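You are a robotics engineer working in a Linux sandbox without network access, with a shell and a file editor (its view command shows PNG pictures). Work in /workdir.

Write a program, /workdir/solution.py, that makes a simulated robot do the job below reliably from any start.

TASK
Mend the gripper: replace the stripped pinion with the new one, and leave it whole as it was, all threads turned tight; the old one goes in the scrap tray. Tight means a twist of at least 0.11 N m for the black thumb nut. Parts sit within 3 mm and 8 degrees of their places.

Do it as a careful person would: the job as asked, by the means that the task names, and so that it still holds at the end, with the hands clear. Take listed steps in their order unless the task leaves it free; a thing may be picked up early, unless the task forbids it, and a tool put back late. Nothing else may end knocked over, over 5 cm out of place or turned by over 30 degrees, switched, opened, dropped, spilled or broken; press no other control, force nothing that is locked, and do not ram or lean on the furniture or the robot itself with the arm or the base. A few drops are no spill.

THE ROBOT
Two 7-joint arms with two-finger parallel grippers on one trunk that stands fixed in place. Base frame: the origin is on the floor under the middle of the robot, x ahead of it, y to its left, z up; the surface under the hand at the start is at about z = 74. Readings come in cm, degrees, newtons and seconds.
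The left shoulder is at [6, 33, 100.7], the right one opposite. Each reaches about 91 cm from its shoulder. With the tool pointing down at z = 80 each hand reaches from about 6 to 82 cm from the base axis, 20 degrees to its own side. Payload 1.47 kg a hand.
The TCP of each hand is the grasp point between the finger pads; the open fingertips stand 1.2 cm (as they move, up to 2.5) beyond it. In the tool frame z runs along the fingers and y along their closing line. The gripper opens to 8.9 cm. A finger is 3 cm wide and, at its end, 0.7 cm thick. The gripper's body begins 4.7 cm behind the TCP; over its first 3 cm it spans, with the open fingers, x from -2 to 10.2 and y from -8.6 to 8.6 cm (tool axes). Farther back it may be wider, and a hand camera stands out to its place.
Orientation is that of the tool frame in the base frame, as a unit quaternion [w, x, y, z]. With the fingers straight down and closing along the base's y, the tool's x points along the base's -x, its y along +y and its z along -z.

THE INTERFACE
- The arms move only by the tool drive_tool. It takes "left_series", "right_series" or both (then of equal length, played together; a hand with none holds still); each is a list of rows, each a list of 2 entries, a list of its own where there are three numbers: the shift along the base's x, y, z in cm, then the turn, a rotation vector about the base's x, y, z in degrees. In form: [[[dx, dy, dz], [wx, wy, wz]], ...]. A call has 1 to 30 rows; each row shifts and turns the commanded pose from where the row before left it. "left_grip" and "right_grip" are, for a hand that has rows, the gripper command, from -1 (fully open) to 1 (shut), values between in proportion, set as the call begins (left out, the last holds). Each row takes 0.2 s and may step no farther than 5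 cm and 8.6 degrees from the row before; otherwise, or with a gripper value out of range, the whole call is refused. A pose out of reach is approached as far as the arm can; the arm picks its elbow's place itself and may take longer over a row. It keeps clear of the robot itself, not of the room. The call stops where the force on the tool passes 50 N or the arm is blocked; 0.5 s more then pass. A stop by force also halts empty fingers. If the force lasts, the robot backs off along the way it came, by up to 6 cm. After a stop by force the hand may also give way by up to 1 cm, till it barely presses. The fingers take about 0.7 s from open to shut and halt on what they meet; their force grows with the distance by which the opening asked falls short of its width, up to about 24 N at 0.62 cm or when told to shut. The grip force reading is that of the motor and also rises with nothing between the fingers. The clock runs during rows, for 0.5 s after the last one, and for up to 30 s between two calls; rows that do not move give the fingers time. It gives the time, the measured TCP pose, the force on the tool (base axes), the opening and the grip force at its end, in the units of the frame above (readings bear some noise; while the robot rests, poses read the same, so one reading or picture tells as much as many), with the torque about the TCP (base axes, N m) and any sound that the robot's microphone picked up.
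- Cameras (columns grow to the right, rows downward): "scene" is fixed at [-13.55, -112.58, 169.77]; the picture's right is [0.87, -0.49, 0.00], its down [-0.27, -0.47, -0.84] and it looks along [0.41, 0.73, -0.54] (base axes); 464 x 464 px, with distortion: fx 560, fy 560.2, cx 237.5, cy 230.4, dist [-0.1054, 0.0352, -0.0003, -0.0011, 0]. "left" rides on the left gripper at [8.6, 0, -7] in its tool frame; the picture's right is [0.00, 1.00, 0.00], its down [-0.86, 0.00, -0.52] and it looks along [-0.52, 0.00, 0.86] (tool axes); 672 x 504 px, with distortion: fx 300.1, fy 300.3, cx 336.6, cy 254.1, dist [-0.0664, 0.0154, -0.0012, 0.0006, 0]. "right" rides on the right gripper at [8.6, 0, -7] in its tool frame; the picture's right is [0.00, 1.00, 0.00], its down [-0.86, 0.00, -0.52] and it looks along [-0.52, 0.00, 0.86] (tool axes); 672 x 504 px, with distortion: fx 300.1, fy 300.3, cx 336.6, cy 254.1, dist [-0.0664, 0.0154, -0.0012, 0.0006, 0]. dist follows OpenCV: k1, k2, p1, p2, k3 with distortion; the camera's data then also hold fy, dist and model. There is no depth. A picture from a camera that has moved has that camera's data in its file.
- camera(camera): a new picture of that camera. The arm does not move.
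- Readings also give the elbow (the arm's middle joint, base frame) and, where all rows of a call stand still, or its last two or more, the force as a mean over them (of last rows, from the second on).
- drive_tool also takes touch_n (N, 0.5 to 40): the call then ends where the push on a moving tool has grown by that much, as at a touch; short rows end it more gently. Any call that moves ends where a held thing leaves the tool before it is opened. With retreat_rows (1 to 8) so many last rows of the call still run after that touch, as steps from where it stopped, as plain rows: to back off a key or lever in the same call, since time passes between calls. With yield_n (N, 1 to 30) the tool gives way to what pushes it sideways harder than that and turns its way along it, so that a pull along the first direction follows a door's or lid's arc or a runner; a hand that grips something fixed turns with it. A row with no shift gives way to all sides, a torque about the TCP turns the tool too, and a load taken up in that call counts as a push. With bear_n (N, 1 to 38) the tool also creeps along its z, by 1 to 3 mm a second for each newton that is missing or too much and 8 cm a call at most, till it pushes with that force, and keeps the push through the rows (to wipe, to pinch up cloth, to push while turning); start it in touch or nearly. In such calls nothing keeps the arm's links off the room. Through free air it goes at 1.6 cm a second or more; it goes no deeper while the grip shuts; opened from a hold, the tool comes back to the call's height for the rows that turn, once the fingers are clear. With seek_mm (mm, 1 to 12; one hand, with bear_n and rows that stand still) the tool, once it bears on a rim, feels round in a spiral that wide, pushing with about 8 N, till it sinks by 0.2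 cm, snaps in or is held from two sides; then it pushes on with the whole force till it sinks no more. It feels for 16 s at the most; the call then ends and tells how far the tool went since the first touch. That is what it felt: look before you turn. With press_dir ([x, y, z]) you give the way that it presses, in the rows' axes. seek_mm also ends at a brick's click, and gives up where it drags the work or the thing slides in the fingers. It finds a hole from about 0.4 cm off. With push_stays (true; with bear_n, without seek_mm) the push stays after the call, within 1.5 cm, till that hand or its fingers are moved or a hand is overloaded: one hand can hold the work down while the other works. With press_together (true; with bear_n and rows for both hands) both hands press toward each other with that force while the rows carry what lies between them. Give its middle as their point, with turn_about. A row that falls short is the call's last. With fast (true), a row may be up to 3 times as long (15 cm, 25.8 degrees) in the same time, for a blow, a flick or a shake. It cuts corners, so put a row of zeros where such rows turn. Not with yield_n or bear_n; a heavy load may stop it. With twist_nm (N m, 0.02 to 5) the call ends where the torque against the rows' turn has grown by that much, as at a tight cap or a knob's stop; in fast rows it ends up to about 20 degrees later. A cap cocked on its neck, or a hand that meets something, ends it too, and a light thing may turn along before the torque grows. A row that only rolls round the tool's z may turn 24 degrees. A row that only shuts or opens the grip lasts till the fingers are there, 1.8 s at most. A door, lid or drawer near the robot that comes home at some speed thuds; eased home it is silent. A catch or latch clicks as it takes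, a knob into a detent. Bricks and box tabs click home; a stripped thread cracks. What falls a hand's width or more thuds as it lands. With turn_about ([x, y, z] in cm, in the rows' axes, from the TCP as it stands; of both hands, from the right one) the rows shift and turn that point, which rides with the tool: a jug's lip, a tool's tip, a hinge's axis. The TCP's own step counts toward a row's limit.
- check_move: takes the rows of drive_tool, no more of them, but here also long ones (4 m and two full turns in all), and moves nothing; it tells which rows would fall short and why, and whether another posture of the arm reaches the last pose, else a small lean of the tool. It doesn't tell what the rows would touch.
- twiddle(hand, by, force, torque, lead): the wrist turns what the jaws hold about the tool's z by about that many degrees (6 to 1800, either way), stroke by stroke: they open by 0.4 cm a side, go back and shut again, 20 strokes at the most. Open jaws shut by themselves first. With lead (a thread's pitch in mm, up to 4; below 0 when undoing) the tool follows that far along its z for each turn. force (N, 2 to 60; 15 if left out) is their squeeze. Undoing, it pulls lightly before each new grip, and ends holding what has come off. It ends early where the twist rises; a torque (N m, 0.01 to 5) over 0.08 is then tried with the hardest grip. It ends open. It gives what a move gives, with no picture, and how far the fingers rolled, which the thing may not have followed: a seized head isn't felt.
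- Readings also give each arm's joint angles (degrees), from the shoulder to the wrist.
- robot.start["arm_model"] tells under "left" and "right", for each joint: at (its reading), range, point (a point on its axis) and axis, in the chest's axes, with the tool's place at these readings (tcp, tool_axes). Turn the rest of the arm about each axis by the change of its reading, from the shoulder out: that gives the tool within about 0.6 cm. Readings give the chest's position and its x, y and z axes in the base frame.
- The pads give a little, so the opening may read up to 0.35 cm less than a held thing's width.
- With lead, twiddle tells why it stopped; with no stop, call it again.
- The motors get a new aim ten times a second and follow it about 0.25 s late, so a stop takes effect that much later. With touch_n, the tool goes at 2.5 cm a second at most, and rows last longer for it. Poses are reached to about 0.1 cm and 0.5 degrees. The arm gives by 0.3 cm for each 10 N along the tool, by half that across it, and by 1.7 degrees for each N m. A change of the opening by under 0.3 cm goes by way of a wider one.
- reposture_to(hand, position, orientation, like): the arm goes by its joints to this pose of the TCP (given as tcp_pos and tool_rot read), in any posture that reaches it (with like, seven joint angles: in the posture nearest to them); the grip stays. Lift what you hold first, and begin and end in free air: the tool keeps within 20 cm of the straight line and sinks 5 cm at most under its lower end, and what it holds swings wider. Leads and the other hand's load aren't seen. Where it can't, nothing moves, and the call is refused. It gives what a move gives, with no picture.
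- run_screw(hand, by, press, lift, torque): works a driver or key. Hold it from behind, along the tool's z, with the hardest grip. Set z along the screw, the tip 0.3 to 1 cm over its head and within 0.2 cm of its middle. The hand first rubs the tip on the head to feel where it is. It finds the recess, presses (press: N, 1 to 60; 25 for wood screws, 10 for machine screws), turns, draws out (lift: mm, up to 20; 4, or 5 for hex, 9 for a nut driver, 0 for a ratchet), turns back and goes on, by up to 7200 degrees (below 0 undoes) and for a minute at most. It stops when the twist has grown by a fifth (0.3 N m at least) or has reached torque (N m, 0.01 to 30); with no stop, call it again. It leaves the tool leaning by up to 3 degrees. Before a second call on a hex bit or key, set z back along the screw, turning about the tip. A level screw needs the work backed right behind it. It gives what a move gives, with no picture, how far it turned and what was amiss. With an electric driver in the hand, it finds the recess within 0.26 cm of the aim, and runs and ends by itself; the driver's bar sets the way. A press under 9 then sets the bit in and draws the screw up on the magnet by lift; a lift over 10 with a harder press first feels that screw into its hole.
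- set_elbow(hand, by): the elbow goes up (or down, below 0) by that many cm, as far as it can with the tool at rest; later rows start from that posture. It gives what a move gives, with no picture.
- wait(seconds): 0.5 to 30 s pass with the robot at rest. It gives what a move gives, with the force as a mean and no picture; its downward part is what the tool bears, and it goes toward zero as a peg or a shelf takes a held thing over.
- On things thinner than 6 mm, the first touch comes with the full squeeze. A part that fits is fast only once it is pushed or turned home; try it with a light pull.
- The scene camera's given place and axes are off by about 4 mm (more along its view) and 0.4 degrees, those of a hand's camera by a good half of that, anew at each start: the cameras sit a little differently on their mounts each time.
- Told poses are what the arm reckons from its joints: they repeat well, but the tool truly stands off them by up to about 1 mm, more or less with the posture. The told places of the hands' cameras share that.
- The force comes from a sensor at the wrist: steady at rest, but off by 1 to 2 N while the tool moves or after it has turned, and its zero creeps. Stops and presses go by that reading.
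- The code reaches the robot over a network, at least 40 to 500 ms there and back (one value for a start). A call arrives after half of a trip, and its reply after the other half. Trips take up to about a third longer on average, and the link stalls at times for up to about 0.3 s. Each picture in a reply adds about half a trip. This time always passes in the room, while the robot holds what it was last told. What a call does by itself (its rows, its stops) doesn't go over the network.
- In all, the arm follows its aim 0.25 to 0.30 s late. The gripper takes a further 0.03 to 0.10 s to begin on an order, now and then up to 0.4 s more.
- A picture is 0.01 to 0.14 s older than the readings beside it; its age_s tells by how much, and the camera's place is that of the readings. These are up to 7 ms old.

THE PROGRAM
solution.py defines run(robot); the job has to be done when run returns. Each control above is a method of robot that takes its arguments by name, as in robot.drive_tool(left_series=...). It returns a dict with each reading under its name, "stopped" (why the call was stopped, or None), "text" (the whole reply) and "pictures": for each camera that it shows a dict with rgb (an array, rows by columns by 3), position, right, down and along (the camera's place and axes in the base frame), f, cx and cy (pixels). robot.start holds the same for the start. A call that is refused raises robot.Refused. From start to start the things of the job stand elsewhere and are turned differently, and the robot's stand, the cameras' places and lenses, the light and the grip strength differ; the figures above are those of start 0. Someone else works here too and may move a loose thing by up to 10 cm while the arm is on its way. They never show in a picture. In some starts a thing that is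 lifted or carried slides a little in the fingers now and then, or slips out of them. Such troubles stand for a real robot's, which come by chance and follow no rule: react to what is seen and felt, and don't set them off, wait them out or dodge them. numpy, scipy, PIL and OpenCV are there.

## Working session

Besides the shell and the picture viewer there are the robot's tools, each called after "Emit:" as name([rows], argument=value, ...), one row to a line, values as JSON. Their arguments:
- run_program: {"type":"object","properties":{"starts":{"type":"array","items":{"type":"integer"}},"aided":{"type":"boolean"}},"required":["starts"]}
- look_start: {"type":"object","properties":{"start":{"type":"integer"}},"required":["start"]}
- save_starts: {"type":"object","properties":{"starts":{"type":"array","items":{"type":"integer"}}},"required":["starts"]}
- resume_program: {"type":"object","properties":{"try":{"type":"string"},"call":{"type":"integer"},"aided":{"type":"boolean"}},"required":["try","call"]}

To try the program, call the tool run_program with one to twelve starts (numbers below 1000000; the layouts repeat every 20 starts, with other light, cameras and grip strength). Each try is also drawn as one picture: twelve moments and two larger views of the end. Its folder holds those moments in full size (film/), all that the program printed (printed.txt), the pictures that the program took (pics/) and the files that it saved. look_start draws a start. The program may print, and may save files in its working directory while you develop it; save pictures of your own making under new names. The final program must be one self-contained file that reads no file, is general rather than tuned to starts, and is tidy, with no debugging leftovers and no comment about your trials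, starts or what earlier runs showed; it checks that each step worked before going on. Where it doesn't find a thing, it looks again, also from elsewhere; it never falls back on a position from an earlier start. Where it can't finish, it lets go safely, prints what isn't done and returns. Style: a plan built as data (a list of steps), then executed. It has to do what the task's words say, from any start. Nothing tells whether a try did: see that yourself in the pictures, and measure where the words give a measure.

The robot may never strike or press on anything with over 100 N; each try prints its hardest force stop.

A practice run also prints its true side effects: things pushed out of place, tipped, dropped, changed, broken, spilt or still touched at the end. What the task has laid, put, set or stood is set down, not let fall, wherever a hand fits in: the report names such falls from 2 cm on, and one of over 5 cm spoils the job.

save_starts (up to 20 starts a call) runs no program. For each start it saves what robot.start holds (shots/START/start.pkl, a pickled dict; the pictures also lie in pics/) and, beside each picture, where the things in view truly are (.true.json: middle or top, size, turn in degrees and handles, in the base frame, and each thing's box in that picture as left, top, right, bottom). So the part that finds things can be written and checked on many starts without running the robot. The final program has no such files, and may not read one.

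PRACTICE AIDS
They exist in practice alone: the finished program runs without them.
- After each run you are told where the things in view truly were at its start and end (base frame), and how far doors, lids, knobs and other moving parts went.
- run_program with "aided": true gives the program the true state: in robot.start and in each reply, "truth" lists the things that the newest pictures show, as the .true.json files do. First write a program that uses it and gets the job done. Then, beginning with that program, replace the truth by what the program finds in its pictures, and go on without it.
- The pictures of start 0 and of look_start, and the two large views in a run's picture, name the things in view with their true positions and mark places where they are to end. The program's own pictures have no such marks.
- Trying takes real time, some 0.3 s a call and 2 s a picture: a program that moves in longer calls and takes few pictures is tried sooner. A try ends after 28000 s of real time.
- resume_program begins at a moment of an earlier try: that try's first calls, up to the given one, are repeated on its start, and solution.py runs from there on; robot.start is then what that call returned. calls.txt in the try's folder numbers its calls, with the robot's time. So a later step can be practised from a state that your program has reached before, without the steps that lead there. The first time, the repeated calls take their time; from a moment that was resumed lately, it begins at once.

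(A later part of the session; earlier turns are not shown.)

```bash
cd /workdir; cat src/f_hands.py
```

```text
# ---------------------------------------------------------------- handling parts

LOOK_HEIGHT = 5.5  # a part is measured from this far above its grasp
LEANS = (-45, 56)  # the pitches, toward its camera and away from it, at which the hand can still reach the mat


def righting_pitch(local):
    """The hand's pitch that brings a part, held at this pose, nearest to upright."""
    x, y, z = local[:3, 2]
    return float(np.clip(np.degrees(np.arctan2(x, -z)), *LEANS)) if abs(y) < 0.6 else 0.0


class Hands(Bench):
    """Moving about the bench, and taking, laying down and inserting parts."""

    steadier = None  # the arm that holds the body still

    def room(self, arm, poses, gap, without=None):
        """The least distance of the hand and its load, at these poses, from the things on the bench."""
        things = [thing for thing in [*self.scene, self.leaflet] if thing is not without]
        if self.steadier not in (None, arm):
            things.append(Thing("hand", hand_shape(self.steadier.gap), self.steadier.tool.pose))
        points = np.vstack([thing.points for thing in things])
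        shapes = [(hand_shape(gap), np.eye(4))] + ([(arm.load.shape, arm.load.local)] if arm.load else [])
        return min(shape.distances(carry(inverse(T @ local), points)).min() for T in poses for shape, local in shapes)

    def travel(self, arm, goal):
        """Go up, across and down to the goal, no higher than the things in between call for."""
        start, finish = arm.aim.copy(), arm.coordinates(goal)
        lowest = max(start[2], finish[2], (self.mat_z + 19) * self.body.lost)
        for height in lowest + np.arange(20):
            start[2] = finish[2] = height
            way = [tool_pose(c) for c in np.linspace(start, finish, 25)]
            if height > self.mat_z + 18 or self.room(arm, way, arm.gap) > 0.7:
                break
        corners = [T for T, z in ((way[0], arm.aim[2]), (way[-1], goal[2, 3])) if height > z + 0.3]
        arm.move(*corners, goal, pace=2.5 if arm.load else 3.5)

    def withdraw(self, arm):
        """Take an arm out of the other one's way."""
        if self.steadier is arm:
            arm.grip(FULL_GAP)
            self.steadier = None
            arm.shift(-8 * arm.tool.pose[:3, 2], pace=2)
        y = arm.side * max(40, arm.side * self.body.at[1] + 34)
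        if arm.side * (y - arm.aim[1]) > 1 or arm.aim[2] < self.mat_z + 20:
            self.travel(arm, pose([36, y, self.mat_z + 25], arm.side * 240) @ DOWN)
            arm.reposture()

    def stand_clear(self):
        for arm in sorted(self.arms.values(), key=lambda arm: arm is self.steadier):
            self.withdraw(arm)

    def alone(self, side):
        """The arm of that side, with the bench to itself."""
        if self.steadier:
            self.withdraw(self.steadier)
        self.withdraw(self.arms[-side])
        return self.arms[side]

    def nearer(self, at):
        return min(self.arms, key=lambda side: length(at - self.arms[side].shoulder))

    def steadied(self, side):
        """The arm of that side, with the other hand holding the body by its far end."""
        helper = self.arms[-side]
        if self.steadier is not helper:
            self.alone(-side)
            self.travel(helper, level(self.body.pose) @ end(-side) @ pose([0, 8, 16], OUTWARD) @ DOWN)
            helper.grip(FULL_GAP)
            self.confirm(self.look(helper), self.body)
            tips = level(self.body.pose) @ end(-side) @ pose([0, 2.7, 4.1], OUTWARD, -33) @ DOWN
            self.steadier = helper
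            if not (helper.move(tips @ pose(UP * -7.5), touch=7) and
                    helper.move(tips @ pose(UP * -tip_length(7.2)), pace=0.5, touch=5)):
                raise Trouble("the steadying hand met something")
            helper.grip(0)
            if abs(helper.gap - 7) > 0.4:
                raise Trouble("the steadying hand missed the body")
            helper.shift(UP * -0.2, touch=15)
        return self.arms[side]

    def grasp(self, arm, part, yaw=OUTWARD):
        """The tool pose for gripping the part from above: near the yaw given, but with room for the hand."""

        def merit(T):
            room = 0 if self.mounted(part) else min(self.room(arm, [T], part.opening, part), 1.2)
            return 0.8 * arm.reaches(T) + room - abs(arm.coordinates(T)[3] - arm.side * yaw) / 300

        height = part.grip + tip_length(part.width)
        return max((level(part.pose) @ pose(UP * height, turn) @ DOWN for turn in part.yaws), key=merit)

    def approach(self, arm, part, yaw=OUTWARD):
        """Open the hand above the part and measure it there. Gives the grasp."""
        for _ in range(3):
            before = part.at
            self.travel(arm, raised(self.grasp(arm, part, yaw), LOOK_HEIGHT))
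            if abs(arm.gap - part.opening) > 0.2:
                arm.grip(part.opening)
            view = self.look(arm)
            self.confirm(view, *[self.body] * self.mounted(part), part)
            if length(part.at - before) < 0.7:
                break
        if part is self.new_pinion:
            part.put(part.pose @ pose(yaw=tooth_phase(view, part, self.scene)), part.parent)
        return self.grasp(arm, part, arm.side * arm.aim[3])

    def reach_down(self, arm, part, grasp):
        if arm.move(grasp @ pose(UP * -min(part.shape.corners[:, 2].max() + 1, LOOK_HEIGHT)), pace=1.5, touch=7):
            arm.move(grasp, pace=0.4, touch=4)
        if length(arm.tool.at - grasp[:3, 3]) > 0.4:
            self.lose(part, "cannot be reached: the hand met something")

    def check_grip(self, arm, part):
        if abs(arm.gap - part.width) > 0.3:
            self.lose(part, "is not between the fingers as it should be")

    def hold(self, arm, part):
        """Make the gripped part the hand's load, and measure how it sits between the pads."""
        part.put(level(part.pose), arm.tool)
        part.local[1, 3] = 0
        T, _ = best_fit([self.look(arm)], part, [part.pose], [0.1, 0.1, 0.02, 0.3, 0.3, 1.5], self.scene)
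        part.put(T, arm.tool)
        arm.load, arm.load_width, arm.load_measured = part, arm.gap, True

    def take(self, arm, part, yaw=OUTWARD):
        self.reach_down(arm, part, self.approach(arm, part, yaw))
        arm.grip(0)
        self.check_grip(arm, part)
        self.hold(arm, part)

    def pick_up(self, arm, part, yaw=OUTWARD):
        self.take(arm, part, yaw)
        if not arm.shift(UP * 1.9, pace=0.25, touch=5):
            raise Trouble(f"the {part.name} sticks")

    def release(self, arm, parent=None):
        """Open the hand and leave the load where it is."""
        part, arm.load = arm.load, None
        part.put(part.pose, parent)
        arm.grip(max(part.opening, arm.gap + 1.2))

    def rise_and_confirm(self, arm, part):
        arm.shift(UP * LOOK_HEIGHT, pace=1.5)
        self.confirm(self.look(arm), *[self.body] * self.mounted(part), part)

    def standing(self, arm):
        """The tool pose, at yaw 0, that puts the load down on the origin as upright as the hand can lean."""
        part = arm.load
        tool = pose(pitch=righting_pitch(part.local)) @ DOWN
        lowest = min(carry(tool @ part.local, part.shape.corners)[:, 2].min(),
                     carry(tool, hand_shape(arm.gap).corners)[:, 2].min() - 0.05)
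        return pose(-np.r_[(tool @ part.local)[:2, 3], lowest]) @ tool

    def set_down(self, arm, place):
        """Lower the load, which hangs above the place, till it stands, and let go."""
        part, goal = arm.load, place @ self.standing(arm)
        arm.move(raised(goal, arm.aim[2] - goal[2, 3]))
        if arm.move(raised(goal, 0.7), pace=0.5, touch=4):
            arm.move(raised(goal, -0.8), pace=0.1, touch=2)
        if arm.tool.at[2] - goal[2, 3] > 1 and arm.load_measured:
            self.bare[length((CELLS - place[:3, 3])[..., :2]) < part.shape.radius] = False
            raise Trouble(f"something is in the way under the {part.name}")
        rest = goal @ part.local
        self.release(arm)
        part.put(rest)
        if arm.load_measured:
            self.rise_and_confirm(arm, part)
        else:
            arm.shift(UP * LOOK_HEIGHT, pace=1)
            part.lost = True
            self.find_lost()

    def parking_place(self, arm):
        """A bare spot on the mat where the load is in nobody's way, with the hand's yaw there."""
        part, standing = arm.load, self.standing(arm)
        side = part.side or arm.side
        free = cv2.distanceTransform(self.bare.astype(np.uint8), cv2.DIST_L2, 3) * CELL
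        spots = CELLS[::3, ::3][free[::3, ::3] > 2] + UP * self.mat_z
        spots = spots[np.argsort(length(spots - self.body.at - [-11, side * 8, 0]))]
        others = cKDTree(np.vstack([thing.points[:, :2] for thing in [*self.scene, self.leaflet]]))
        blemishes = cKDTree(CELLS[~self.bare & self.near_mat][:, :2])
        askew = yaw_of(standing @ part.local) + part.yaws[0] if part.period == 360 else 0
        handy = [side * OUTWARD - askew, side * ACROSS - askew]
        for spacing, yaws in ((5, handy), (3.5, handy), (2, handy), (1.5, range(0, 360, 45))):
            for spot, yaw in product(spots, yaws):
                x, y, _ = spot - self.body.at
                if side * y < spacing + 1.5 or abs(x) < (9.5 if part.kind == "finger" else 5) * (spacing > 1.5):
                    continue
                goal = pose(spot, yaw) @ standing
                outline = carry(goal @ part.local, part.shape.samples[::4, :3])[:, :2]
                if (others.query(outline)[0].min() > spacing and blemishes.query(outline)[0].min() > spacing / 3
                        and arm.reaches(goal) and self.room(arm, [goal, raised(goal, 4)], part.opening) > 1
                        and arm.can_pass(raised(goal, 10), goal)):
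                    return pose(spot, yaw)
        raise Trouble(f"there is no free spot for the {part.name}")

    def park(self, arm):
        place = self.parking_place(arm)
        self.travel(arm, raised(place, 3.5) @ self.standing(arm))
        self.look(arm)
        self.set_down(arm, place)

    def height_over_seat(self, part):
        return (inverse(self.body.pose @ part.seat) @ part.pose)[2, 3]

    def insert(self, arm, target):
        """Lower the load into its seat, wiggling it wherever it halts. `target(view)` gives its pose on the body."""
        part = arm.load

        def above(seat, height):
            return raised(self.body.pose @ seat, height) @ inverse(part.local)

        seat = target(None)
        self.travel(arm, above(seat, part.entry + 2.5))
        for spare in (0.7, 0.35):
            view = self.look(arm)
            self.confirm(view, self.body)
            seat = target(view) if spare > 0.5 else seat
            arm.move(above(seat, self.height_over_seat(part)), above(seat, part.entry + spare), pace=1)
        arm.move(above(seat, -0.3), pace=0.1, touch=2.5)
        radius = 0.06
        for _ in range(10):
            height = self.height_over_seat(part)
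            if height < part.home:
                return
            if radius > 0.3:
                break
            arm.wiggle(radius, part.swing * min(radius / 0.08, 2))
            radius = 0.06 if self.height_over_seat(part) < height - 0.2 else radius + 0.045
        raise Trouble(f"the {part.name} does not go in")

    def look_round(self, arm, at, height):
        """Four pictures from above a point, a quarter turn apart."""
        out = np.minimum(at[:2], [self.leaflet.at[0] - 8, np.inf]) - arm.shoulder[:2]
        at = np.r_[arm.shoulder[:2] + out * min(1, (REACH - 2) / length(out)), self.mat_z + height]
        way = 1 if arm.aim[3] < arm.middle_yaw(at) else -1
        self.travel(arm, pose(at, arm.middle_yaw(at) - 135 * way) @ DOWN)
        if arm.gap < FULL_GAP - 0.2:
            arm.grip(FULL_GAP)
        views = [self.look(arm)]
        for _ in range(3):
            arm.roll(90 * way)
            views.append(self.look(arm))
        return views

    def search(self, part, at):
        part.lost = True
        return self.identify(self.look_round(self.alone(self.nearer(at)), at, 16), part, at)

    def find_lost(self):
        """Look for each lost part: from above its last place, then from all over the mat."""
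        middle = self.mat_points.mean(axis=0)
        for part in [part for part in self.parts if part.lost]:
            last = [part.at] if part.at[2] > 0 else []
            for at in last + [middle + [x, y, 0] for x, y in ((0, 0), (-9, 9), (-9, -9), (0, 22), (0, -22), (10, 0))]:
                if self.search(part, at) and (length((part.at - at)[:2]) < 8 or self.search(part, part.at)):
                    break
            else:
                raise Trouble(f"the {part.name} cannot be found")


# ---------------------------------------------------------------- setting things right after a mishap


class Rescuer(Hands):
    """Fetching back parts that have fallen or been moved, however they lie."""

    rng = np.random.default_rng(0)

    def astray(self, part):
        """Whether a loose part is other than upright on the mat, where its arm can grip it from above."""
        if part.parent or part.seat is None:
            return False
        arm = self.arms[part.side or self.nearer(part.at)]
        grasp = self.grasp(arm, part)
        on_its_side = part.side * (part.at - self.body.at)[1] > 2.5 and part.side * arm.coordinates(grasp)[3] > 160
        return not (tilt_of(part.pose) < 8 and part.at[2] < self.mat_z + 0.6 and (on_its_side or not part.side)
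                    and arm.reaches(grasp) and self.room(arm, [grasp], part.opening, part) > 0.3)

    def pinches(self, part):
        """Tool poses that would pinch the part as it lies, each with its merit and the width between the pads.

        The best ones close squarely on the part and let the hand turn it upright; the others only fetch it out."""
        for point, line, width in part.pinches:
            angles, steepest = (ALL_ROUND, 0.2) if line is None else ((line, line + 180), 0.72)
            square = [(part.pose @ pose(yaw=angle))[:3, 0] for angle in angles]
            lines = [(closing, 5) for closing in square if abs(closing[2]) < steepest]
            lines += [((self.body.pose @ pose(yaw=angle))[:3, 0], 0) for angle in range(0, 360, 30)]
            stances = product((-40, -25, 0, 25, 40), (-1, 0, 1), (0.15, 0.45, 0.8))
            for (closing, merit), (lean, aside, depth) in product(lines, stances):
                heading, roll = np.degrees([np.arctan2(-closing[0], closing[1]), np.arcsin(closing[2])])
                T = (pose(carry(part.pose, point), heading, roll=roll) @ pose(pitch=180 + lean) @
                     pose([aside, 0, depth - tip_length(width)]))
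                held = inverse(T) @ part.pose
                x, y, z = carry(held, part.shape.points).T
                between = y[(np.abs(x) < 1.6) & (z < tip_length(width) + 0.1)]
                if not len(between) or carry(T, hand_shape(width).corners)[:, 2].min() < self.mat_z + 0.08:
                    continue
                span, pitch = max(2 * np.abs(between).max(), width), righting_pitch(held)
                left = tilt_of(pose(pitch=180 + pitch) @ held)
                merit += depth - abs(lean) / 80 - abs(roll) / 30 - 0.2 * abs(aside) - left / 200 - (span - width)
                merit -= left / 25 if part.period else max(left - 30, 0) / 25 - 0.6 * aside * pitch / 50
                if span < FULL_GAP - 1.4:
                    yield merit, T, round(span, 1)

    def clears(self, T, gap, needed, without=None):
        """Whether the empty hand, at this pose, stays that far from the things on the mat."""
        hand = Thing("hand", hand_shape(gap), T)
        things = [thing for thing in [*self.scene, self.leaflet] if thing is not without]
        return all(a.shape.distances(carry(inverse(a.pose), b.points)).min() > needed
                   for thing in things for a, b in ((hand, thing), (thing, hand)) if a.shape.solids)

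    def best_pinch(self, part):
        """The arm, its way to the part and its opening, for taking the part up as it lies."""
        own = part.side or self.nearer(part.at)
        choices = [(merit + 0.5 * (arm.side == own) + self.rng.uniform(0, 0.25), arm, T, span)
                   for merit, T, span in self.pinches(part) for arm in self.arms.values() if arm.reaches(T)]
        choices.sort(key=lambda choice: -choice[0])
        for needed, (_, arm, T, span), spare in product((0.25, 0.05), choices, (1.4, 0.7)):
            way = [raised(T @ pose(UP * -3), 4), T @ pose(UP * -3), T @ pose(UP * -1.5), T]
            if (self.clears(T, span, 0, part) and all(self.clears(U, span + spare, needed) for U in way[::-1])
                    and arm.can_pass(raised(way[0], 8), T)):
                return arm, way, span + spare
        raise Trouble(f"the {part.name} lies where no hand can grip it")

    def rescue(self, part):
        """Take a part up as it lies, turn it as upright as the hand can, and put it on a free spot."""
        self.stand_clear()
        arm, way, gap = self.best_pinch(part)
        arm.grip(gap)
        self.travel(arm, way[0])
        arm.move(*way[1:], pace=0.4, touch=4)
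        if length(arm.tool.at - way[-1][:3, 3]) > 0.4:
            self.lose(part, "cannot be reached: the hand met something")
        arm.grip(0)
        if arm.gap < 0.8:
            self.lose(part, "is not between the fingers as it should be")
        part.put(part.pose, arm.tool)
        arm.load, arm.load_width, arm.load_measured = part, arm.gap, False
        if not arm.move(way[1], way[0], pace=0.3, touch=3):
            self.release(arm)
            self.lose(part, "is caught")
        self.park(arm)

    def free_hands(self):
        """Bring the working hand into free air, with whatever it still holds laid on the mat."""
        for arm in self.arms.values():
            if arm is not self.steadier and arm.aim[2] < self.mat_z + 15:
                if not arm.load:
                    arm.grip(max(arm.gap + 0.8, 2.5))
                arm.shift(-arm.tool.pose[:3, 2] * (3 if arm.load else LOOK_HEIGHT), pace=0.5, touch=15)
        for arm in self.arms.values():
            if arm.load:
                self.park(self.alone(arm.side))

    def recover(self):
        self.free_hands()
        self.stand_clear()
        self.find_lost()
        for part in self.parts * 3:
            if self.astray(part):
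                self.rescue(part)
```

```bash
cd /workdir; cat src/d_arm.py src/e_bench.py
```

```text
# ---------------------------------------------------------------- the arms

DOWN = pose(pitch=180)  # the tool's pose at yaw 0: fingers down, camera toward the robot
OUTWARD, ACROSS = 270, 180  # times the side: yaws with the camera on the arm's own side, or on the far side
REACH = 71.0
WRIST_LIMIT = 163  # degrees of the last joint, short of its stop
HOME_POSTURE = [0, -30, -15, 130, -10, 80, 50]  # elbow over the shoulder, which leaves the wrist the most travel


class Trouble(Exception):
    """A step did not go as planned."""


def tool_pose(coordinates):
    return pose(coordinates[:3], *coordinates[3:]) @ DOWN


def rows_along(way):
    poses = [tool_pose(coordinates) for coordinates in way]
    return [[(B - A)[:3, 3].tolist(), turn_between(A, B).tolist()] for A, B in zip(poses, poses[1:])]


class Arm:
    """An arm. `aim` follows its commanded pose as x, y, z, yaw (unwrapped along the wrist's range), pitch, roll."""

    def __init__(self, robot, side):
        self.robot, self.side = robot, side
        self.name = "left" if side > 0 else "right"
        self.shoulder = np.add(robot.start["chest position"], robot.start["arm_model"][self.name]["point"][0])
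        self.tool = Thing(self.name + " hand", None)
        self.mount = Thing(self.name + " camera", None, np.eye(4))
        self.load, self.load_width, self.load_measured = None, 0.0, False
        self.read(robot.start)
        self.aim = self.measured.copy()
        self.camera = inverse(self.tool.pose) @ View(robot.start["pictures"][self.name]).told

    def read(self, reply):
        w, x, y, z = reply[self.name + "_tool_rot"]
        self.tool.local = framed(Rotation.from_quat([x, y, z, w]).as_matrix(), reply[self.name + "_tcp_pos"])
        self.wrist = reply[self.name + "_joint angles"][6]
        self.measured = self.coordinates(self.tool.pose, self.wrist)
        self.gap = float(np.clip(reply[self.name + "_finger_gap"], 0, FULL_GAP))
        self.stop = reply.get("stopped") or ""
        self.heard = " ".join(line for line in reply["text"].splitlines() if line.startswith("heard"))

    def middle_yaw(self, at):
        """The yaw at which the wrist is in the middle of its range."""
        return np.degrees(np.arctan2(at[1] - self.shoulder[1], at[0] - self.shoulder[0])) + 180 * self.side

    def coordinates(self, T, wrist=0.0):
        yaw, pitch, roll = Rotation.from_matrix((T @ DOWN)[:3, :3]).as_euler("ZYX", degrees=True)
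        near = self.middle_yaw(T[:3, 3]) + self.side * wrist
        return np.r_[T[:3, 3], near + wrap(yaw - near), pitch, roll]

    def reaches(self, T):
        """Whether a pose is well within reach, without the forearm sinking toward the bench."""
        out = (T[:3, 3] - self.shoulder)[:2]
        turn = self.coordinates(T)[3] - self.middle_yaw(T[:3, 3])
        return length(out) < REACH and abs(turn) < WRIST_LIMIT - 13 and T[:2, 2] @ out < 0.5 * length(out)

    def can_pass(self, *goals):
        """Ask the robot whether the arm could go through these poses."""
        rows = rows_along(self.way(goals, pace=20, turn=25))
        try:
            return "every row is in reach" in self.robot.check_move(**{self.name + "_series": rows})["text"]
        except self.robot.Refused:
            return False

    def call(self, control, **arguments):
        try:
            self.read(control(**arguments))
        except self.robot.Refused as refusal:
            raise Trouble(f"a move was refused: {refusal}") from refusal

    def reposture(self):
        """Bring the elbow back to its usual place, from which it strays as the tool goes about."""
        T = tool_pose(self.aim)
        x, y, z, w = Rotation.from_matrix(T[:3, :3]).as_quat().tolist()
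        with suppress(Trouble):
            self.call(self.robot.reposture_to, hand=self.name, position=T[:3, 3].tolist(), orientation=[w, x, y, z],
                      like=HOME_POSTURE)
            self.aim = self.measured.copy() if self.stop else self.coordinates(T, self.wrist)

    def drive(self, rows, gap=None, **options):
        """Play the rows. Gives False if they ended at the touch or twist asked for."""
        options[self.name + "_series"] = np.reshape(rows, (-1, 2, 3)).astype(float).tolist()
        if gap is not None:
            options[self.name + "_grip"] = float(np.clip(1 - 2 * gap / FULL_GAP, -1, 1))
        self.call(self.robot.drive_tool, **options)
        if self.load and ("left the tool" in self.stop or self.gap < self.load_width - 0.7):
            part, self.load = self.load, None
            part.put(part.pose)
            part.lost = True
            self.aim = self.measured.copy()
            with suppress(Trouble):
                self.grip(self.load_width + 1.2)
            raise Trouble(f"the {part.name} has slipped from the hand")
        if self.stop and ("asked" not in self.stop or "other arm" in self.stop):
            self.aim = self.measured.copy()
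            raise Trouble(self.stop)
        return not self.stop

    def way(self, goals, pace, turn=8.3):
        """Coordinates in even steps from the aim through the goals, with a rest at each goal."""
        way = [self.aim]
        for goal in goals:
            step = self.coordinates(goal) - way[-1]
            count = int(max(length(step[:3]) / pace, np.abs(step[3:]).sum() / turn)) + 1
            way += [way[-1] + step * min(k + 1, count) / count for k in range(count + 1)]
        return np.array(way)

    def move(self, *goals, pace=3.0, touch=None):
        """Go through the poses at `pace` cm a row. Gives False if a push of `touch` N ended it."""
        way = self.way(goals, pace)
        for first in range(0, len(way) - 1, 30):
            leg = way[first:first + 31]
            if not self.drive(rows_along(leg), **({"touch_n": touch} if touch else {})):
                line = np.vstack([np.linspace(a, b, 20) for a, b in zip(leg, leg[1:])])
                self.aim = line[np.argmin(length(line[:, :3] - self.measured[:3]))]
                return False
            self.aim = leg[-1]
        miss = self.measured - self.aim
        if length(miss[:3]) > 1 or length(turn_between(tool_pose(self.aim), self.tool.pose)) > 5:
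            self.aim = self.measured.copy()
            raise Trouble(f"the {self.name} arm fell short of its goal")
        if not touch:
            self.aim = self.aim + 0.4 * miss
        return True

    def shift(self, by, **options):
        return self.move(pose(by) @ tool_pose(self.aim), **options)

    def grip(self, gap):
        self.drive(np.zeros(6), gap)

    def roll(self, angle, gap=None, to=None, pace=23.5, **options):
        """Set the gap, step to the point `to`, then roll about the fingers (counter-clockwise from above)."""
        start = tool_pose(self.aim)
        count = int(abs(angle) / pace) + 1
        step = ZERO if to is None else to - self.aim[:3]
        rows = [np.zeros(6)] * (gap is not None) + [np.r_[step, ZERO]] * (to is not None)
        rows += [np.r_[ZERO, -start[:3, 2] * angle / count]] * count
        if not self.drive(rows, gap, **options):
            self.aim = self.measured.copy()
            return False
        self.aim = self.coordinates(pose(step) @ start @ pose(yaw=-angle), self.wrist)
        if abs(self.aim[3] - self.measured[3]) > 3:
            self.aim = self.measured.copy()
        return True

    def wiggle(self, radius, swing, press=3.0):
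        """Go once round a small circle, swinging the yaw to and fro, while pressing lightly."""
        a = np.linspace(0, 2 * np.pi, 9)
        ring = np.c_[radius * np.cos(a), radius * np.sin(a), np.zeros((9, 3)), swing * np.sin(2 * a)]
        self.drive(np.diff(np.vstack([np.zeros(6), ring, np.zeros(6)]), axis=0), bear_n=press)
        self.aim[2] = self.measured[2] - 0.02 * press


# ---------------------------------------------------------------- the things on the bench

ON_MAT = [0.4, 0.4, 0.04, 0.25, 0.25, 4]  # leeway of something that stands on the mat
SEEN = 0.5  # the share of its edges that must show for a thing to count as seen

# Per kind of part:
#   colour, middle: its colour, and the height above the mat at which that is looked for
#   period: the turn after which it looks the same (0: it is round)
#   play: its leeway when mounted;  rests: the pitches and rolls at which it can come to rest
#   width, opening, grip, yaws: the width gripped, the gap before, the fingertips' height on it, the hand's yaws
#   pinches: point, closing line (None: any across its axis) and width of the grips on it when it has fallen
#   entry, home, swing: heights over its seat where it meets the body and where it is in; yaw that eases it in
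ALL_ROUND = range(0, 360, 15)
KINDS = {
    "body": dict(shape=body_shape, colour="teal", middle=4.5, period=180),
    "tray": dict(shape=tray_shape, colour="red", middle=1.8, period=180),
    "rack": dict(shape=rack_shape, colour="black", play=[0.04, 0.3, 0.01, 0.2, 1.5, 0.7]),
    "finger": dict(shape=finger_shape, colour="orange", middle=1.0, period=360, play=[0.1, 0.3, 0.15, 1, 2, 1],
                   rests=[(0, 0), (0, 90), (0, -90), (0, -100), (-90, 0), (110, 0)],
                   width=1.79, opening=4.0, grip=2.15, yaws=[OUTWARD], entry=1.1, home=0.8, swing=1,
                   pinches=[((0, 0.05, 3.0), 0, 1.79), ((0, -0.25, 4.2), 90, 1.25), ((1.7, 0, 0.68), 90, 1.8)]),
    "nut": dict(shape=nut_shape, colour="black", middle=0.6, period=0, play=[0.02, 0.02, 0.3, 0.5, 0.5, 0],
                rests=[(0, 0), (90, 0)],
                width=1.5, opening=3.0, grip=0.2, yaws=ALL_ROUND, entry=0.7, home=THREAD_LENGTH + 0.1, swing=0,
                pinches=[((0, 0, 0.6), None, 1.5)]),
    "cover": dict(shape=cover_shape, colour="outline", middle=0.3, period=180, play=[0.02, 0.02, 0.15, 0.3, 0.3, 0.2],
                  width=4.0, opening=5.4, grip=0.55, yaws=[0, 180], entry=1.5, home=0.4, swing=0.6,
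                  pinches=[((0, 0, 1.2), 90, 4.0)]),
    "pinion": dict(shape=pinion_shape, colour="brass", middle=0.8, period=0, play=[0.03, 0.03, 0.15, 0.3, 0.3, 0],
                   rests=[(0, 0), (115, 0), (180, 0)],
                   width=1.5, opening=3.0, grip=1.25, yaws=ALL_ROUND, entry=1.2, home=0.35, swing=6,
                   pinches=[((0, 0, 1.9), None, 1.5), ((0, 0, 0.35), None, 3.1)]),
}


class Part(Thing):
    """A thing of one of the KINDS. `seat` is its place on the body; `lost` says that it must be looked for."""

    rests, side = [(0, 0)], 0

    def __init__(self, name, kind, seat=None, parent=None, **changes):
        self.__dict__.update(KINDS[kind], **changes)
        super().__init__(name, self.shape(), np.eye(4) if seat is None else seat.copy(), parent)
        self.kind, self.seat, self.lost = kind, seat, parent is None
        self.tumbles = len(self.rests) > 1

    @property
    def offset(self):
        """How far a mounted part is from its seat, in the seat's axes."""
        return (inverse(self.seat) @ self.local)[:3, 3]

    def turned(self, middle, tilts, yaw_step):
        """The part's poses about a middle, for each pitch and roll at all the yaws that look different."""
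        return [pose(middle, yaw, pitch, roll) @ pose(-self.shape.middle) for pitch, roll in tilts
                for period in [self.period or (360 if pitch % 180 else 1)]
                for yaw in np.arange(-period / 2, period / 2, yaw_step)]


def end(side):
    return pose(yaw=90 - 90 * side)


class Bench:
    """What is known about the things on the bench, and the looks that keep it up to date."""

    def __init__(self, robot):
        self.robot = robot
        self.arms = {side: Arm(robot, side) for side in (1, -1)}
        self.body = body = Part("gripper body", "body")
        self.tray = Part("scrap tray", "tray")
        self.cover = Part("cover", "cover", pose(UP * DECK), body)
        self.old_pinion = Part("stripped pinion", "pinion", pose(UP * FLOOR), body, colour="beige")
        self.new_pinion = Part("new pinion", "pinion", pose(UP * FLOOR))
        self.racks, self.nuts, self.fingers = (
            {side: Part(f"{arm.name} {kind}", kind, end(side) @ pose(at), body, side=side)
             for side, arm in self.arms.items()}
            for kind, at in (("rack", [*POST, FLOOR]), ("nut", [*STUD, COVER_TOP]), ("finger", [0, POST[1], 5.48])))
        self.parts = [body, self.tray, self.cover, self.old_pinion, self.new_pinion,
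                      *self.racks.values(), *self.nuts.values(), *self.fingers.values()]
        self.leaflet = Thing("leaflet", leaflet_shape(), pose([100, 0, 0]))
        self.mat_z = 74.8  # a first guess, replaced by touching the mat
        between = (self.arms[1].tool.at + self.arms[-1].tool.at) / 2
        self.mat_points = grid(12, 1.5) + [between[0] + 5, between[1], self.mat_z]
        self.bare = np.zeros(CELLS.shape[:2], bool)
        self.near_mat = np.ones(CELLS.shape[:2], bool)

    @property
    def scene(self):
        """The things whose places are known, except those in a hand."""
        return [part for part in self.parts if not part.lost and
                (part.parent is None or (part.parent is self.body and not self.body.lost))]

    def mounted(self, part):
        return part.parent is self.body

    def view(self, arm, picture):
        view = View(picture, arm.mount)
        arm.tool.local = view.told @ inverse(arm.camera)
        view.blockers = [Thing("hand", hand_shape(other.gap, other is not arm), other.tool.pose)
                         for other in self.arms.values()]
        return view

    def look(self, arm):
        view = self.view(arm, self.robot.camera(camera=arm.name)["pictures"][arm.name])
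        if arm.load:
            self.sight_load(view, arm)
            view.blockers.append(Thing("load", arm.load.shape, arm.load.pose))
        return view

    def sight_load(self, view, arm):
        """See whether the held part has slid down or swivelled between the pads."""
        part = arm.load
        pivot = arm.tool.pose @ pose(carry(part.local, UP * (part.grip + 0.5)))
        poses = [pivot @ pose(pitch=angle) @ inverse(pivot) @ part.pose for angle in range(-20, 21, 4)]
        soft, slides = view.blurred(1.5), grid(1.5, 0.05, [UP])
        guesses = soft.sweep(part, [part.pose], slides) + soft.sweep(part, poses, slides)[:2]
        T, support = best_fit([view], part, guesses, [0.03, 0.03, 0.1, 1, 1, 0.5], ())
        moved = length(carry(T, part.shape.points) - part.points).max()
        if moved > 0.2 and support > max(view.support(part) + 0.2, SEEN):
            part.put(T, arm.tool)

    def sight(self, view, part):
        """Measure anew a part that is about where it was. Gives whether it is there."""
        if self.mounted(part):
            loose = np.array(part.play[:3]) > 0.12
            start = self.body.pose @ part.seat
            way = start[:3, np.argmax(part.play[:3])]
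            tilts = (-3, 0, 3) if part.kind == "finger" else (0,)
            poses = [start @ pose(part.offset * loose, pitch=tilt) for tilt in tilts]
            shifts, leeway = grid(0.8, 0.04, [way]), part.play
        else:
            start = level(part.pose)
            if abs(start[2, 3] - self.mat_z) < 0.25:
                start[2, 3] = self.mat_z
            poses = [start @ pose(yaw=yaw) for yaw in (range(-6, 7, 2) if part.period else [0])]
            shifts, leeway = grid(1.0, 0.1), ON_MAT
        guesses = view.blurred(1.2).sweep(part, poses, shifts, self.scene)
        T, support = best_fit([view], part, [*guesses[:2], poses[len(poses) // 2]], leeway, self.scene)
        if support > SEEN:
            part.put(T, part.parent)
        return support > SEEN

    def confirm(self, view, *parts):
        for part in parts:
            if not self.sight(view, part):
                self.lose(part, "is not where it was")

    def lose(self, part, why):
        """Give up the step, and have the part looked for anew."""
        part.lost = part.kind != "rack"
        raise Trouble(f"the {part.name} {why}")

    def identify(self, views, part, near=None):
        """Look for a lost part: standing anywhere on the mat, and in any pose round the point `near`."""
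        scene = self.scene + [other for other in self.parts if other.parent is part]
        rests = part.rests if near is not None else part.rests[:1]
        fits = [self.weigh(views, part, T, [0.3, 0.3, 0.05, 0.5, 0.5, 5], scene)
                for T in self.resting_guesses(views, part, rests, scene)]
        merit, T = max(fits, key=lambda fit: fit[0], default=(0, None))
        if near is not None and part.seat is not None and merit < 0.75:
            for guess in self.fallen_guesses(views, part, near, scene):
                fit = self.weigh(views, part, guess, [0.3, 0.3, 0.3, 8, 8, 8], scene)
                merit, T = (fit[0] - 0.04, fit[1]) if fit[0] - 0.04 > merit else (merit, T)
        if merit > SEEN + 0.05:
            if part.kind == "nut" and tilt_of(T) > 100:
                T = T @ pose(2 * part.shape.middle, pitch=180)
            part.put(T, self.body if self.in_seat(part, T) else None)
            part.lost = False
        return not part.lost

    def in_seat(self, part, T):
        if part.seat is None:
            return False
        off = inverse(self.body.pose @ part.seat) @ T
        limits = [0.2 + 3 * part.play[0], 0.2 + 3 * part.play[1], part.home, 8, 10]
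        return bool(np.all(np.abs([*off[:3, 3], tilt_of(off), wrap(yaw_of(off), part.period or 1)]) < limits))

    def weigh(self, views, part, guess, leeway, scene):
        """How well a guess, once refined, agrees with the views' edges and colours, and the refined pose."""
        trial, scene = stand_in(part, scene)
        trial.put(guess)
        views = [view for view in views if view.sees(trial.points, scene).mean() > 0.4]
        if not views:
            return 0.0, guess
        refine(views, {trial: leeway}, [trial], scene, reaches=(5, 4, 3, 3, 2, 1.5))
        middle = carry(trial.pose, part.shape.middle)
        if any(length(carry(other.pose, other.shape.middle) - middle) < 0.9
               for other in self.scene if other.kind == part.kind):
            return 0.0, guess
        support = np.mean([best_fit([view], trial, [trial.pose], [0.03] * 3 + [0] * 3, scene)[1] for view in views])
        if part.tumbles:
            (own, seen), (grey, _) = (chart(views, {colour: 1}, trial.points[None], self.mat_points, [trial, *scene])
                                      for colour in (part.colour, "grey"))
            support -= (max(0.45 * seen.sum() - own.sum(), 0) + 3.5 * grey.sum()) / (seen.sum() + 1)
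        return support, trial.pose

    def resting_guesses(self, views, part, rests, scene):
        """Poses of rest on the mat that suit the largest patches of the part's colour."""
        level_cells = CELLS + UP * (self.mat_z + part.middle)
        votes, seen = chart(views, {part.colour: 1}, level_cells, self.mat_points, self.scene)
        marked = (votes > 0.45 * seen) & (votes > min(len(views), 2) - 0.7) & self.near_mat
        radius = part.shape.radius
        step = 0.1 + 0.03 * radius
        middles = (outline_places(marked, part.shape) if part.colour == "outline" else
                   [patch[0] for patch in sorted(patches(marked, radius / 2), key=lambda patch: -patch[4])])
        for middle in middles[:3]:
            middle[2] = self.mat_z + part.middle
            poses = [raised(T, self.mat_z - carry(T, part.shape.corners)[:, 2].min())
                     for T in part.turned(middle, rests, np.degrees(3 * step / radius))]
            near = [view for view in views if view.sees(middle[None], self.scene)[0]]
            for view in sorted(near, key=lambda view: length(view.pose[:3, 3] - middle))[:2]:
                yield from view.blurred(8 * step).sweep(part, poses, grid(0.6 * radius + 0.2, step), scene)[:3]

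    def fallen_guesses(self, views, part, near, scene):
        """Poses over the part's seat, and poses of any tilt where its colour shows round the point."""
        for rise, tilt, way in product((0, 0.5, 1.0), (0, 7), range(0, 360, 90)):
            if (tilt and rise) or not way:
                yield self.body.pose @ part.seat @ pose(UP * rise, way, tilt) @ pose(yaw=-way)
        if not part.tumbles:
            return
        hull = Hull(views, part, np.r_[near[:2], self.mat_z], self.mat_points, scene)
        for peak in hull.peaks():
            poses = hull.poses(peak)
            if part.period:
                yield from poses
                continue
            poses = part.turned(carry(poses[0], part.shape.middle), [(tilt, 0) for tilt in range(0, 181, 18)], 18)
            for view in views:
                yield from view.blurred(1.2).sweep(part, poses, grid(0.7, 0.12), scene)[:2]

    def map_mat(self, views):
        """Find the mat's outline and where it is bare."""
        votes, seen = chart(views, {"mat": 1}, CELLS + UP * self.mat_z, grid(12, 1.5) + self.body.at, self.scene)
        plain = votes > 0.45 * seen
        middle, yaw, width, long, _ = max(patches(plain, 0), key=lambda patch: patch[4])
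        mat = pose(middle + UP * self.mat_z, yaw)
        beyond = (np.abs(carry(inverse(mat), CELLS)[..., :2]) - [width / 2, long / 2]).max(axis=2)
        self.bare, self.near_mat = plain & (beyond < 0), beyond < 3
        self.mat_points = CELLS[::5, ::5][self.bare[::5, ::5]] + UP * self.mat_z
        self.leaflet.put(pose([CELLS[beyond < 0][:, 0].max() + 2.5, middle[1], self.mat_z]))
```

```bash
cd /workdir; cat src/b_parts.py src/z_debug.py stage.py lg.sh build.py
```

```text
# The body's frame: origin on the mat under its middle, y along the racks. Each part has its origin
# at its foot. The gripper looks the same when turned by half a turn; "side" is +1 or -1 along y.
FLOOR, DECK, COVER_TOP = 4.2, 5.1, 5.4
STUD, POST = (-2.3, 4.8), (2.1, 3.4)
POST_HEIGHT, TRAY_FLOOR = 2.35, 0.4
TEETH, PITCH_RADIUS = 14, 1.4
THREAD_PITCH, THREAD_LENGTH = 0.08, 0.46


def body_shape():
    shape = Shape(0.3)
    shape.prism(rounded(3.6, 4.75, 0.6), 0, 0.4, edges="")
    shape.prism(box(-2, 2, -3.3, 3.3), 0.4, 3.8, edges="")
    shape.prism(rounded(3.5, 6, 0.58), 3.77, FLOOR, edges="")
    shape.prism(rounded(3.5, 6, 0.58), 3.77, DECK, solid=False)
    shape.prism(circle(0.28, corners=12), FLOOR, 5.25, edges="side")
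    pocket = np.array([[2.65, -4], [2.65, 5.235], [-1.4, 5.235], [-1.4, 4]])
    shape.outline(np.vstack([pocket, -pocket]), DECK)
    for side in (1, -1):
        for wall in (box(2.65, 3.5, -5.4, 5.4), box(-2.9, 2.9, 5.235, 6), box(-2.9, -1.4, 4, 5.6)):
            shape.prism(side * wall, 4.1, DECK, edges="")
        shape.prism(side * circle(0.22, *STUD, corners=12), DECK, 6.05, edges="side")
        shape.outline(side * box(-1.11, 1.11, 1.95, 3.75), 4.6)
    return shape


def cover_shape():
    shape = Shape()
    shape.prism(rounded(2.9, 6, 0.52), 0, 0.3)
    shape.outline(circle(0.795), 0.3)
    for side in (1, -1):
        shape.prism(side * box(-1.49, 1.49, 1.31, 1.99), 0.3, 1.46)
        shape.outline(side * box(1.7, 2.5, 2.04, 4.75), 0.3)
        shape.outline(side * circle(0.245, *STUD, corners=12), 0.3)
    return shape


def nut_shape():
    shape = Shape(0.2)
    shape.prism(circle(0.76), 0, 1.1, edges="side bottom")
    shape.prism(circle(0.73), 0.5, 1.19, edges="top")
    shape.outline(circle(0.345, corners=16), 1.19)
    return shape


def pinion_shape():
    shape = Shape(0.2)
    shape.prism(circle(0.754), 0.88, 2.39)
    shape.outline(circle(0.307, corners=16), 2.39)
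    shape.outline(circle(0.307, corners=16), 0, -UP)
    shape.prism(circle(1.5), 0, 0.7, edges="")
    return shape


def rack_shape():
    shape = Shape(0.2)
    shape.prism(box(-0.337, 0.337, -0.5, 0.5), 0.816, POST_HEIGHT)
    shape.prism(box(-0.437, 0.473, -5.2, 1), 0, 0.816, edges="top")
    return shape


def finger_shape():
    shape = Shape()
    shape.prism(box(-0.87, 2.85, -0.9, 0.9), 0, 1.35)
    blade = np.array([[-0.58, 1.35], [0.88, 1.35], [-0.07, 6.61], [-0.5, 6.81], [-0.58, 6.81]])
    shape.prism(blade, -0.894, 0.894, axes=(1, 2, 0))
    shape.prism(box(-0.87, 0.87, -0.86, -0.58), 3.65, 6.66)
    return shape


def tray_shape():
    shape = Shape(0.5)
    shape.prism(rounded(3.96, 5.46, 1.1), 0, 2.05, edges="top", solid=False)
    shape.prism(rounded(4, 5.5, 1.1), 0, TRAY_FLOOR, edges="")
    return shape


def leaflet_shape():
    """The room kept free for the leaflet, which leans back behind the mat."""
    shape = Shape(2.0)
    for z in range(0, 28, 2):
        shape.edge([0.35 * z, -35, z], [0.35 * z, 35, z])
    return shape


FULL_GAP = 8.9


def tip_length(gap):
    """How far the robot's fingertips stand beyond the TCP: they swing on links."""
    return float(np.sqrt(5.5 ** 2 - ((gap - 1.78) / 2) ** 2) - 3.0)


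@lru_cache(32)
def hand_shape(gap, whole=True):
    """The robot's hand in the tool frame; if not whole, only what its own camera sees of it."""
    shape, y, tip = Shape(1.0), gap / 2, tip_length(gap)
    pad = np.array([[y, tip], [y, -4.7], [y + 1.6, -4.7], [y + 0.7, tip]])
    link = np.array([[y + 0.9, tip - 3.7], [0, -6.5], [y + 5.2, -6.5], [y + 5.2, tip - 6.4], [y + 2.1, tip - 3.7]])
    for outline, half_width in ((pad, 1.5), (link, 1.3)):
        for polygon in (outline, outline[::-1] * [-1, 1]):
            shape.prism(polygon, -half_width, half_width, axes=(1, 2, 0))
    shape.prism(box(-2.5, 10.4 if whole else 2.5, -5.5, 5.5), -7.7, -4.7)
    if whole:
        shape.prism(box(-6, 11, -5.5, 5.5), -30, -7.7)
    return shape




# ======================= DEVELOPMENT HOOKS =======================
import pickle, base64, time, traceback, os, zlib
np.set_printoptions(precision=2, suppress=True, linewidth=200)
_S = dict(calls=0, clock=0, truth={}, mender=None, pic=0, troubles=0, view=None)
_print = print
def P(*a):
    with open('log.txt', 'a') as f: _print(*a, file=f)
def print(*a):
    _print(*a); P('PRINT', *a)
    if str(a[0]).startswith('While trying'):
        _S['troubles'] += 1
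        _dump(f'state_t{_S["calls"]}')
        if _S['troubles'] > OPT.get('max_troubles', 6): raise SystemError('too many troubles')
def _six(T): return np.r_[T[:3, 3], Rotation.from_matrix(T[:3, :3]).as_euler('ZYX', degrees=True)]
class _Robot:
    def __init__(s, r): s.r = r; s.start = r.start; s.Refused = r.Refused; s.note(r.start)
    def note(s, o):
        _S['clock'] = o.get('clock', _S['clock'])
        if o.get('truth'): _S['truth'] = [t for t in o['truth'] if 'centre' in t]
    def camera(s, **k):
        o = s.r.camera(**k); _S['calls'] += 1; s.note(o); p = o['pictures'][k['camera']]
        P(f"#{_S['calls']} camera {k['camera']}")
        m = _S['mender']
        pickle.dump(dict(pic={**{a: b for a, b in p.items() if a != 'rgb'}, 'jpg': cv2.imencode('.png', np.asarray(p['rgb'])[..., ::-1])[1].tobytes()}, hand=k['camera'], state=_state(m), truth=o.get('truth')), open(f"v{_S['calls']:04d}.pkl", 'wb'))
        return o
    def check_move(s, **k):
        o = s.r.check_move(**k); _S['calls'] += 1; P(f"#{_S['calls']} check", o['text'][:120]); return o
    def drive_tool(s, **k):
        h = 'left' if 'left_series' in k else 'right'; rows = np.array(k[h + '_series']).reshape(-1, 6)
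        try: o = s.r.drive_tool(**k)
        except s.Refused as e: _S['calls'] += 1; P('REFUSED', e, rows); raise
        _S['calls'] += 1; s.note(o); q = o[h + '_tool_rot']
        e = (Rotation.from_quat([*q[1:], q[0]]) * Rotation.from_quat([0, 1, 0, 0])).as_euler('ZYX', degrees=True)
        ex = ' | '.join(l for l in o['text'].split('\n') if not l.startswith(('left_', 'right_', 'chest', 'clock', 'left joints', 'right joints', 'stops so')))
        P(f"#{_S['calls']} {o['clock']} {h[0]} n{len(rows)} d{rows.sum(0).round(2).tolist()}", {a: round(b, 2) for a, b in k.items() if 'series' not in a}, '->', o[h + '_tcp_pos'], e.round(1).tolist(), 'F', o[h + '_force'], 'Tz', o[h + '_torque'][2], 'g', o[h + '_finger_gap'], o[h + '_grip_force'], 'j7', o[h + '_joint angles'][6], ex.replace('the force on the tool changed by as much as was asked', 'TOUCH')[:170].split('; the commanded')[0])
        return o
    def __getattr__(s, n):
        def f(**k):
            o = getattr(s.r, n)(**k); _S['calls'] += 1; s.note(o); P(f"#{_S['calls']}", n, k.get('hand'), o.get(k.get('hand', 'left') + '_joint angles'), o.get('stopped')); return o
        return f
def _state(m):
    return dict(parts={p.name: (p.local, p.parent and p.parent.name, p.lost, {a: b for a, b in vars(p).items() if a in ('slid', 'mark')}) for p in m.parts},
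                arms={s: dict(aim=a.aim, mount=a.mount.local, camera=a.camera, shoulder=a.shoulder, load=a.load and a.load.name, tool=a.tool.local, gap=a.gap, load_width=a.load_width, load_measured=a.load_measured) for s, a in m.arms.items()},
                leaflet=m.leaflet.local, mat_z=m.mat_z, mat_points=m.mat_points, bare=np.packbits(m.bare), near_mat=np.packbits(m.near_mat), steadier=m.steadier and m.steadier.side, step=_S.get('step'), calls=_S['calls'])
def _restore(m, st):
    by = {t.name: t for t in [*m.parts, *[a.tool for a in m.arms.values()]]}
    for n, (l, par, lost, ex) in st['parts'].items(): by[n].local, by[n].parent, by[n].lost = l.copy(), by.get(par), lost; vars(by[n]).update(ex)
    for s, d in st['arms'].items():
        a = m.arms[s]; a.aim, a.mount.local, a.camera, a.load, a.tool.local, a.gap = d['aim'], d['mount'], d['camera'], by.get(d['load']), d['tool'], d['gap']; a.load_width = d.get('load_width', 0); a.load_measured = d.get('load_measured', True)
    m.leaflet.local, m.mat_z, m.mat_points, m.steadier = st['leaflet'], st['mat_z'], st['mat_points'], m.arms.get(st['steadier'])
    m.bare, m.near_mat = (np.unpackbits(st[k])[:m.bare.size].reshape(m.bare.shape) > 0 for k in ('bare', 'near_mat'))
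def _dump(n): pickle.dump(_state(_S['mender']), open(n + '.pkl', 'wb'))
_N = dict(body='gripper body', tray='scrap tray', rack='rack', finger='gripper finger', nut='nut', cover='cover')
def _err(part):
    c = [t for t in _S['truth'] if _N.get(part.kind, part.name) in t['name']]
    if not c: return ''
    k = part.shape.corners; mid = (k.min(0) + k.max(0)) / 2
    if part.kind == 'rack': mid[0] = -.2
    mid = carry(part.pose, mid); t = min(c, key=lambda t: length(mid - t['centre']))
    return f"err {mid - t['centre']} true yaw {t['yaw']} tilt {t['tilt']}"
_bf = best_fit
def best_fit(*a, **k):
    r = _bf(*a, **k); _S.setdefault('sup', []).append(round(float(r[1]), 2)); return r
def _wrap(name, after):
    f = getattr(Mender, name)
    def g(self, *a, **k):
        _S['sup'] = []; t = time.process_time(); r = f(self, *a, **k); P('   ', name, *after(self, r, *a), 'sup', _S['sup'][-8:], f'{time.process_time() - t:.1f}s'); return r
    setattr(Mender, name, g)
_wrap('sight', lambda m, r, v, p: (p.name, r, _six(inverse(p.seat) @ p.local if m.mounted(p) else p.pose), _err(p)))
_weigh = Mender.weigh
def _weigh2(*a):
    s = list(_S.get('sup', [])); r = _weigh(*a); _S['sup'] = sorted(s + [round(float(r[0]), 2)]); return r
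Mender.weigh = _weigh2
_wrap('identify', lambda m, r, v, p, at=None: (p.name, r, m.mounted(p), _six(p.pose), 'tilt', round(tilt_of(p.pose)), 'rel', p.at - m.body.at, _err(p)))
_wrap('best_pinch', lambda m, r, p: (p.name, r[0].name, r[0].coordinates(r[1][-1]), r[2], round(righting_pitch(inverse(r[1][-1]) @ p.pose))))
_wrap('parking_place', lambda m, r, a: (_six(r)[:4] - [*m.body.at, 0],))
_wrap('sight_load', lambda m, r, v, a: (a.load.name, _six(DOWN @ a.load.local), 'now', round(v.support(a.load), 2), _err(a.load)))
_wrap('hold', lambda m, r, a, p: (p.name, _six(DOWN @ p.local), _err(p)))
_wrap('calibrate', lambda m, r, s: (_six(m.arms[s].mount.local), m.mat_z, _six(m.body.pose), _err(m.body)))
_wrap('inspect', lambda m, r: ([(p.name, p.offset) for p in m.parts if m.mounted(p)],))
_attempt = attempt
def attempt(mender, name, *a):
    _S['step'] = [s[0] for s in _PLAN].index(name)
    if _S['step'] >= OPT.get('stop', 99): raise SystemError('planned stop')
    P(f"=== STEP {_S['step']} {name} call {_S['calls']} t {_S['clock']}"); _dump(f"state_{_S['step']}")
    return _attempt(mender, name, *a)
_PLAN, _run, _init = list(PLAN), run, Mender.__init__
def _init2(self, robot):
    _S['mender'] = self
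    if STATE:
        st = pickle.loads(zlib.decompress(base64.b64decode(STATE)))
        pic = dict(rgb=np.zeros((20, 20, 3)), right=[1, 0, 0], down=[0, 1, 0], along=[0, 0, 1], position=[0, 0, 0], f=1, cx=1, cy=1)
        robot.start = {**robot.r.wait(seconds=0.5), 'arm_model': {h: {'point': [[6, 33 * s, 0]]} for h, s in (('left', 1), ('right', -1))}, 'pictures': dict(left=pic, right=pic)}
        _init(self, robot); _restore(self, st); _S['calls'] = st['calls'] + 1; del PLAN[:st['step']]; _S['step'] = st['step']
        if OPT.get('pre'): exec(OPT['pre'], globals(), dict(m=self))
    else: _init(self, robot)
Mender.__init__ = _init2
def run(robot):
    try: _run(_Robot(robot))
    except Exception as e: P(str(e) if isinstance(e, SystemError) else traceback.format_exc()); _print(traceback.format_exc().splitlines()[-1])
    P('END', _S['clock']); [P('  T', t['name'], t['centre'], t['yaw'], t['tilt']) for t in _S['truth']]

def lay(m, part, k):
    if _S.get('laid') == k: return
    _S['laid'] = k; rng = _S['rng']
    arm = m.alone(part.side or m.nearer(part.at)); m.approach(arm, part)
    C = [(me + rng.uniform(0, 1.5), T, w) for me, T, w in m.pinches(part) if arm.reaches(T) and arm.coordinates(T)[4] < -20 and w < 2]
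    for _, T, w in sorted(C, key=lambda c: -c[0]):
        way = [raised(T @ pose(UP * -3), 6), T @ pose(UP * -3), T]
        if all(m.clears(U, w + 1.4, .2) for U in way) and arm.can_pass(way[0], T): break
    else: return P('STAGE no pinch')
    arm.grip(w + 1.4); m.travel(arm, way[0]); arm.move(*way[1:], pace=.5, touch=5); arm.grip(0)
    part.put(part.pose, arm.tool); arm.load, arm.load_width = part, arm.gap; arm.shift(UP * 5, pace=1)
    tool = pose(pitch=55) @ DOWN
    low = min(carry(tool @ part.local, part.shape.corners)[:, 2].min(), carry(tool, hand_shape(arm.gap).corners)[:, 2].min() - .05)
    st = pose(-np.r_[carry(tool @ part.local, part.shape.middle)[:2], low]) @ tool
    for i in range(3000):
        r = (6 + part.shape.radius if k % 2 else 12) + i / 400; at = m.body.at + [rng.uniform(-r, r), rng.uniform(-r - 2, r + 2), 0]; G = pose(at, rng.uniform(0, 360)) @ st
        if arm.reaches(G) and m.room(arm, [G, raised(G, 3), raised(G, 7)], 4) > .5 and length((at - m.body.at)[:2] - [-3.5, 17]) > 8 and arm.can_pass(raised(tool_pose(arm.aim), 8), raised(G, 14), G): break
    m.travel(arm, raised(G, 5)); arm.move(raised(G, .5), pace=.5, touch=4); arm.move(raised(G, -.3), pace=.1, touch=2)
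    m.release(arm); arm.shift(UP * 6, pace=1); P('STAGED', part.name, k, at - m.body.at, tilt_of(part.pose))
    m.lose(part, 'was laid on its side')
_run2 = run
def run(robot):
    seed = int(np.asarray(robot.start['pictures']['left']['rgb']).sum()); _S['rng'] = np.random.default_rng(seed)
    kind = OPT['cases'].split()[seed % len(OPT['cases'].split())]; P('CASE', kind); _print('CASE', kind)
    get = dict(finger=lambda m: m.fingers[1], nut=lambda m: m.nuts[1], pinion=lambda m: m.new_pinion)[kind]
    lays = lambda n: [(f'lay {k}', lambda m, k: lay(m, get(m), k), k) for k in range(n)]
    new = PLAN[:4] + dict(finger=[PLAN[4]] + lays(2) + [PLAN[15]], nut=[PLAN[4], PLAN[7]] + lays(2)[seed // 7 % 2:][:1] + [PLAN[12]], pinion=lays(2))[kind] + PLAN[-1:]
    PLAN[:] = new; _PLAN[:] = new
    _note = _Robot.note
    def note(s, o):
        _note(s, o)
        if _S['clock'] > OPT.get('until', 750): raise SystemError('time')
    _Robot.note = note
    _run2(robot)
#!/bin/bash
# lg.sh run_start pattern before after
grep -E -B${3:-6} -A${4:-0} -m${5:-9} -- "$2" runs/${1/_/_start}/log.txt | sed 's/true yaw/ty/; s/  */ /g; s/, /,/g; s/-0\.0\([],]\)/0\1/g; s/\([[,]\)0\.0\([],]\)/\10\2/g; s/\([[,]\)0\.0\([],]\)/\10\2/g; s/stopped in row/row/; s/ (left hand)//; s/ (right hand)//; s/ {}//; s/left_grip\|right_grip/grip/; s/ [0-9.]*s$//' | tr -d "'" | cut -c1-190
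"""build.py [final] [state=path.pkl] [stop=N] [max_troubles=N] [pre=code] [extra=file]"""
import sys,glob,base64,zlib
src=''.join(open(f).read() for f in sorted(glob.glob('src/[a-y]_*.py')))
if 'final' not in sys.argv:
    o=dict(a.split('=',1) for a in sys.argv[1:]);o={k:int(v) if v.isdigit() else v for k,v in o.items()}
    st=base64.b64encode(zlib.compress(open(o.pop('state'),'rb').read())) if 'state' in o else None
    src+=f'\n\nOPT={o!r}\nSTATE={st!r}\n'+open('src/z_debug.py').read()+(open(o['extra']).read() if 'extra' in o else '')
compile(src,'solution.py','exec');open('solution.py','w').write(src);print(len(src.splitlines()),'lines')
```

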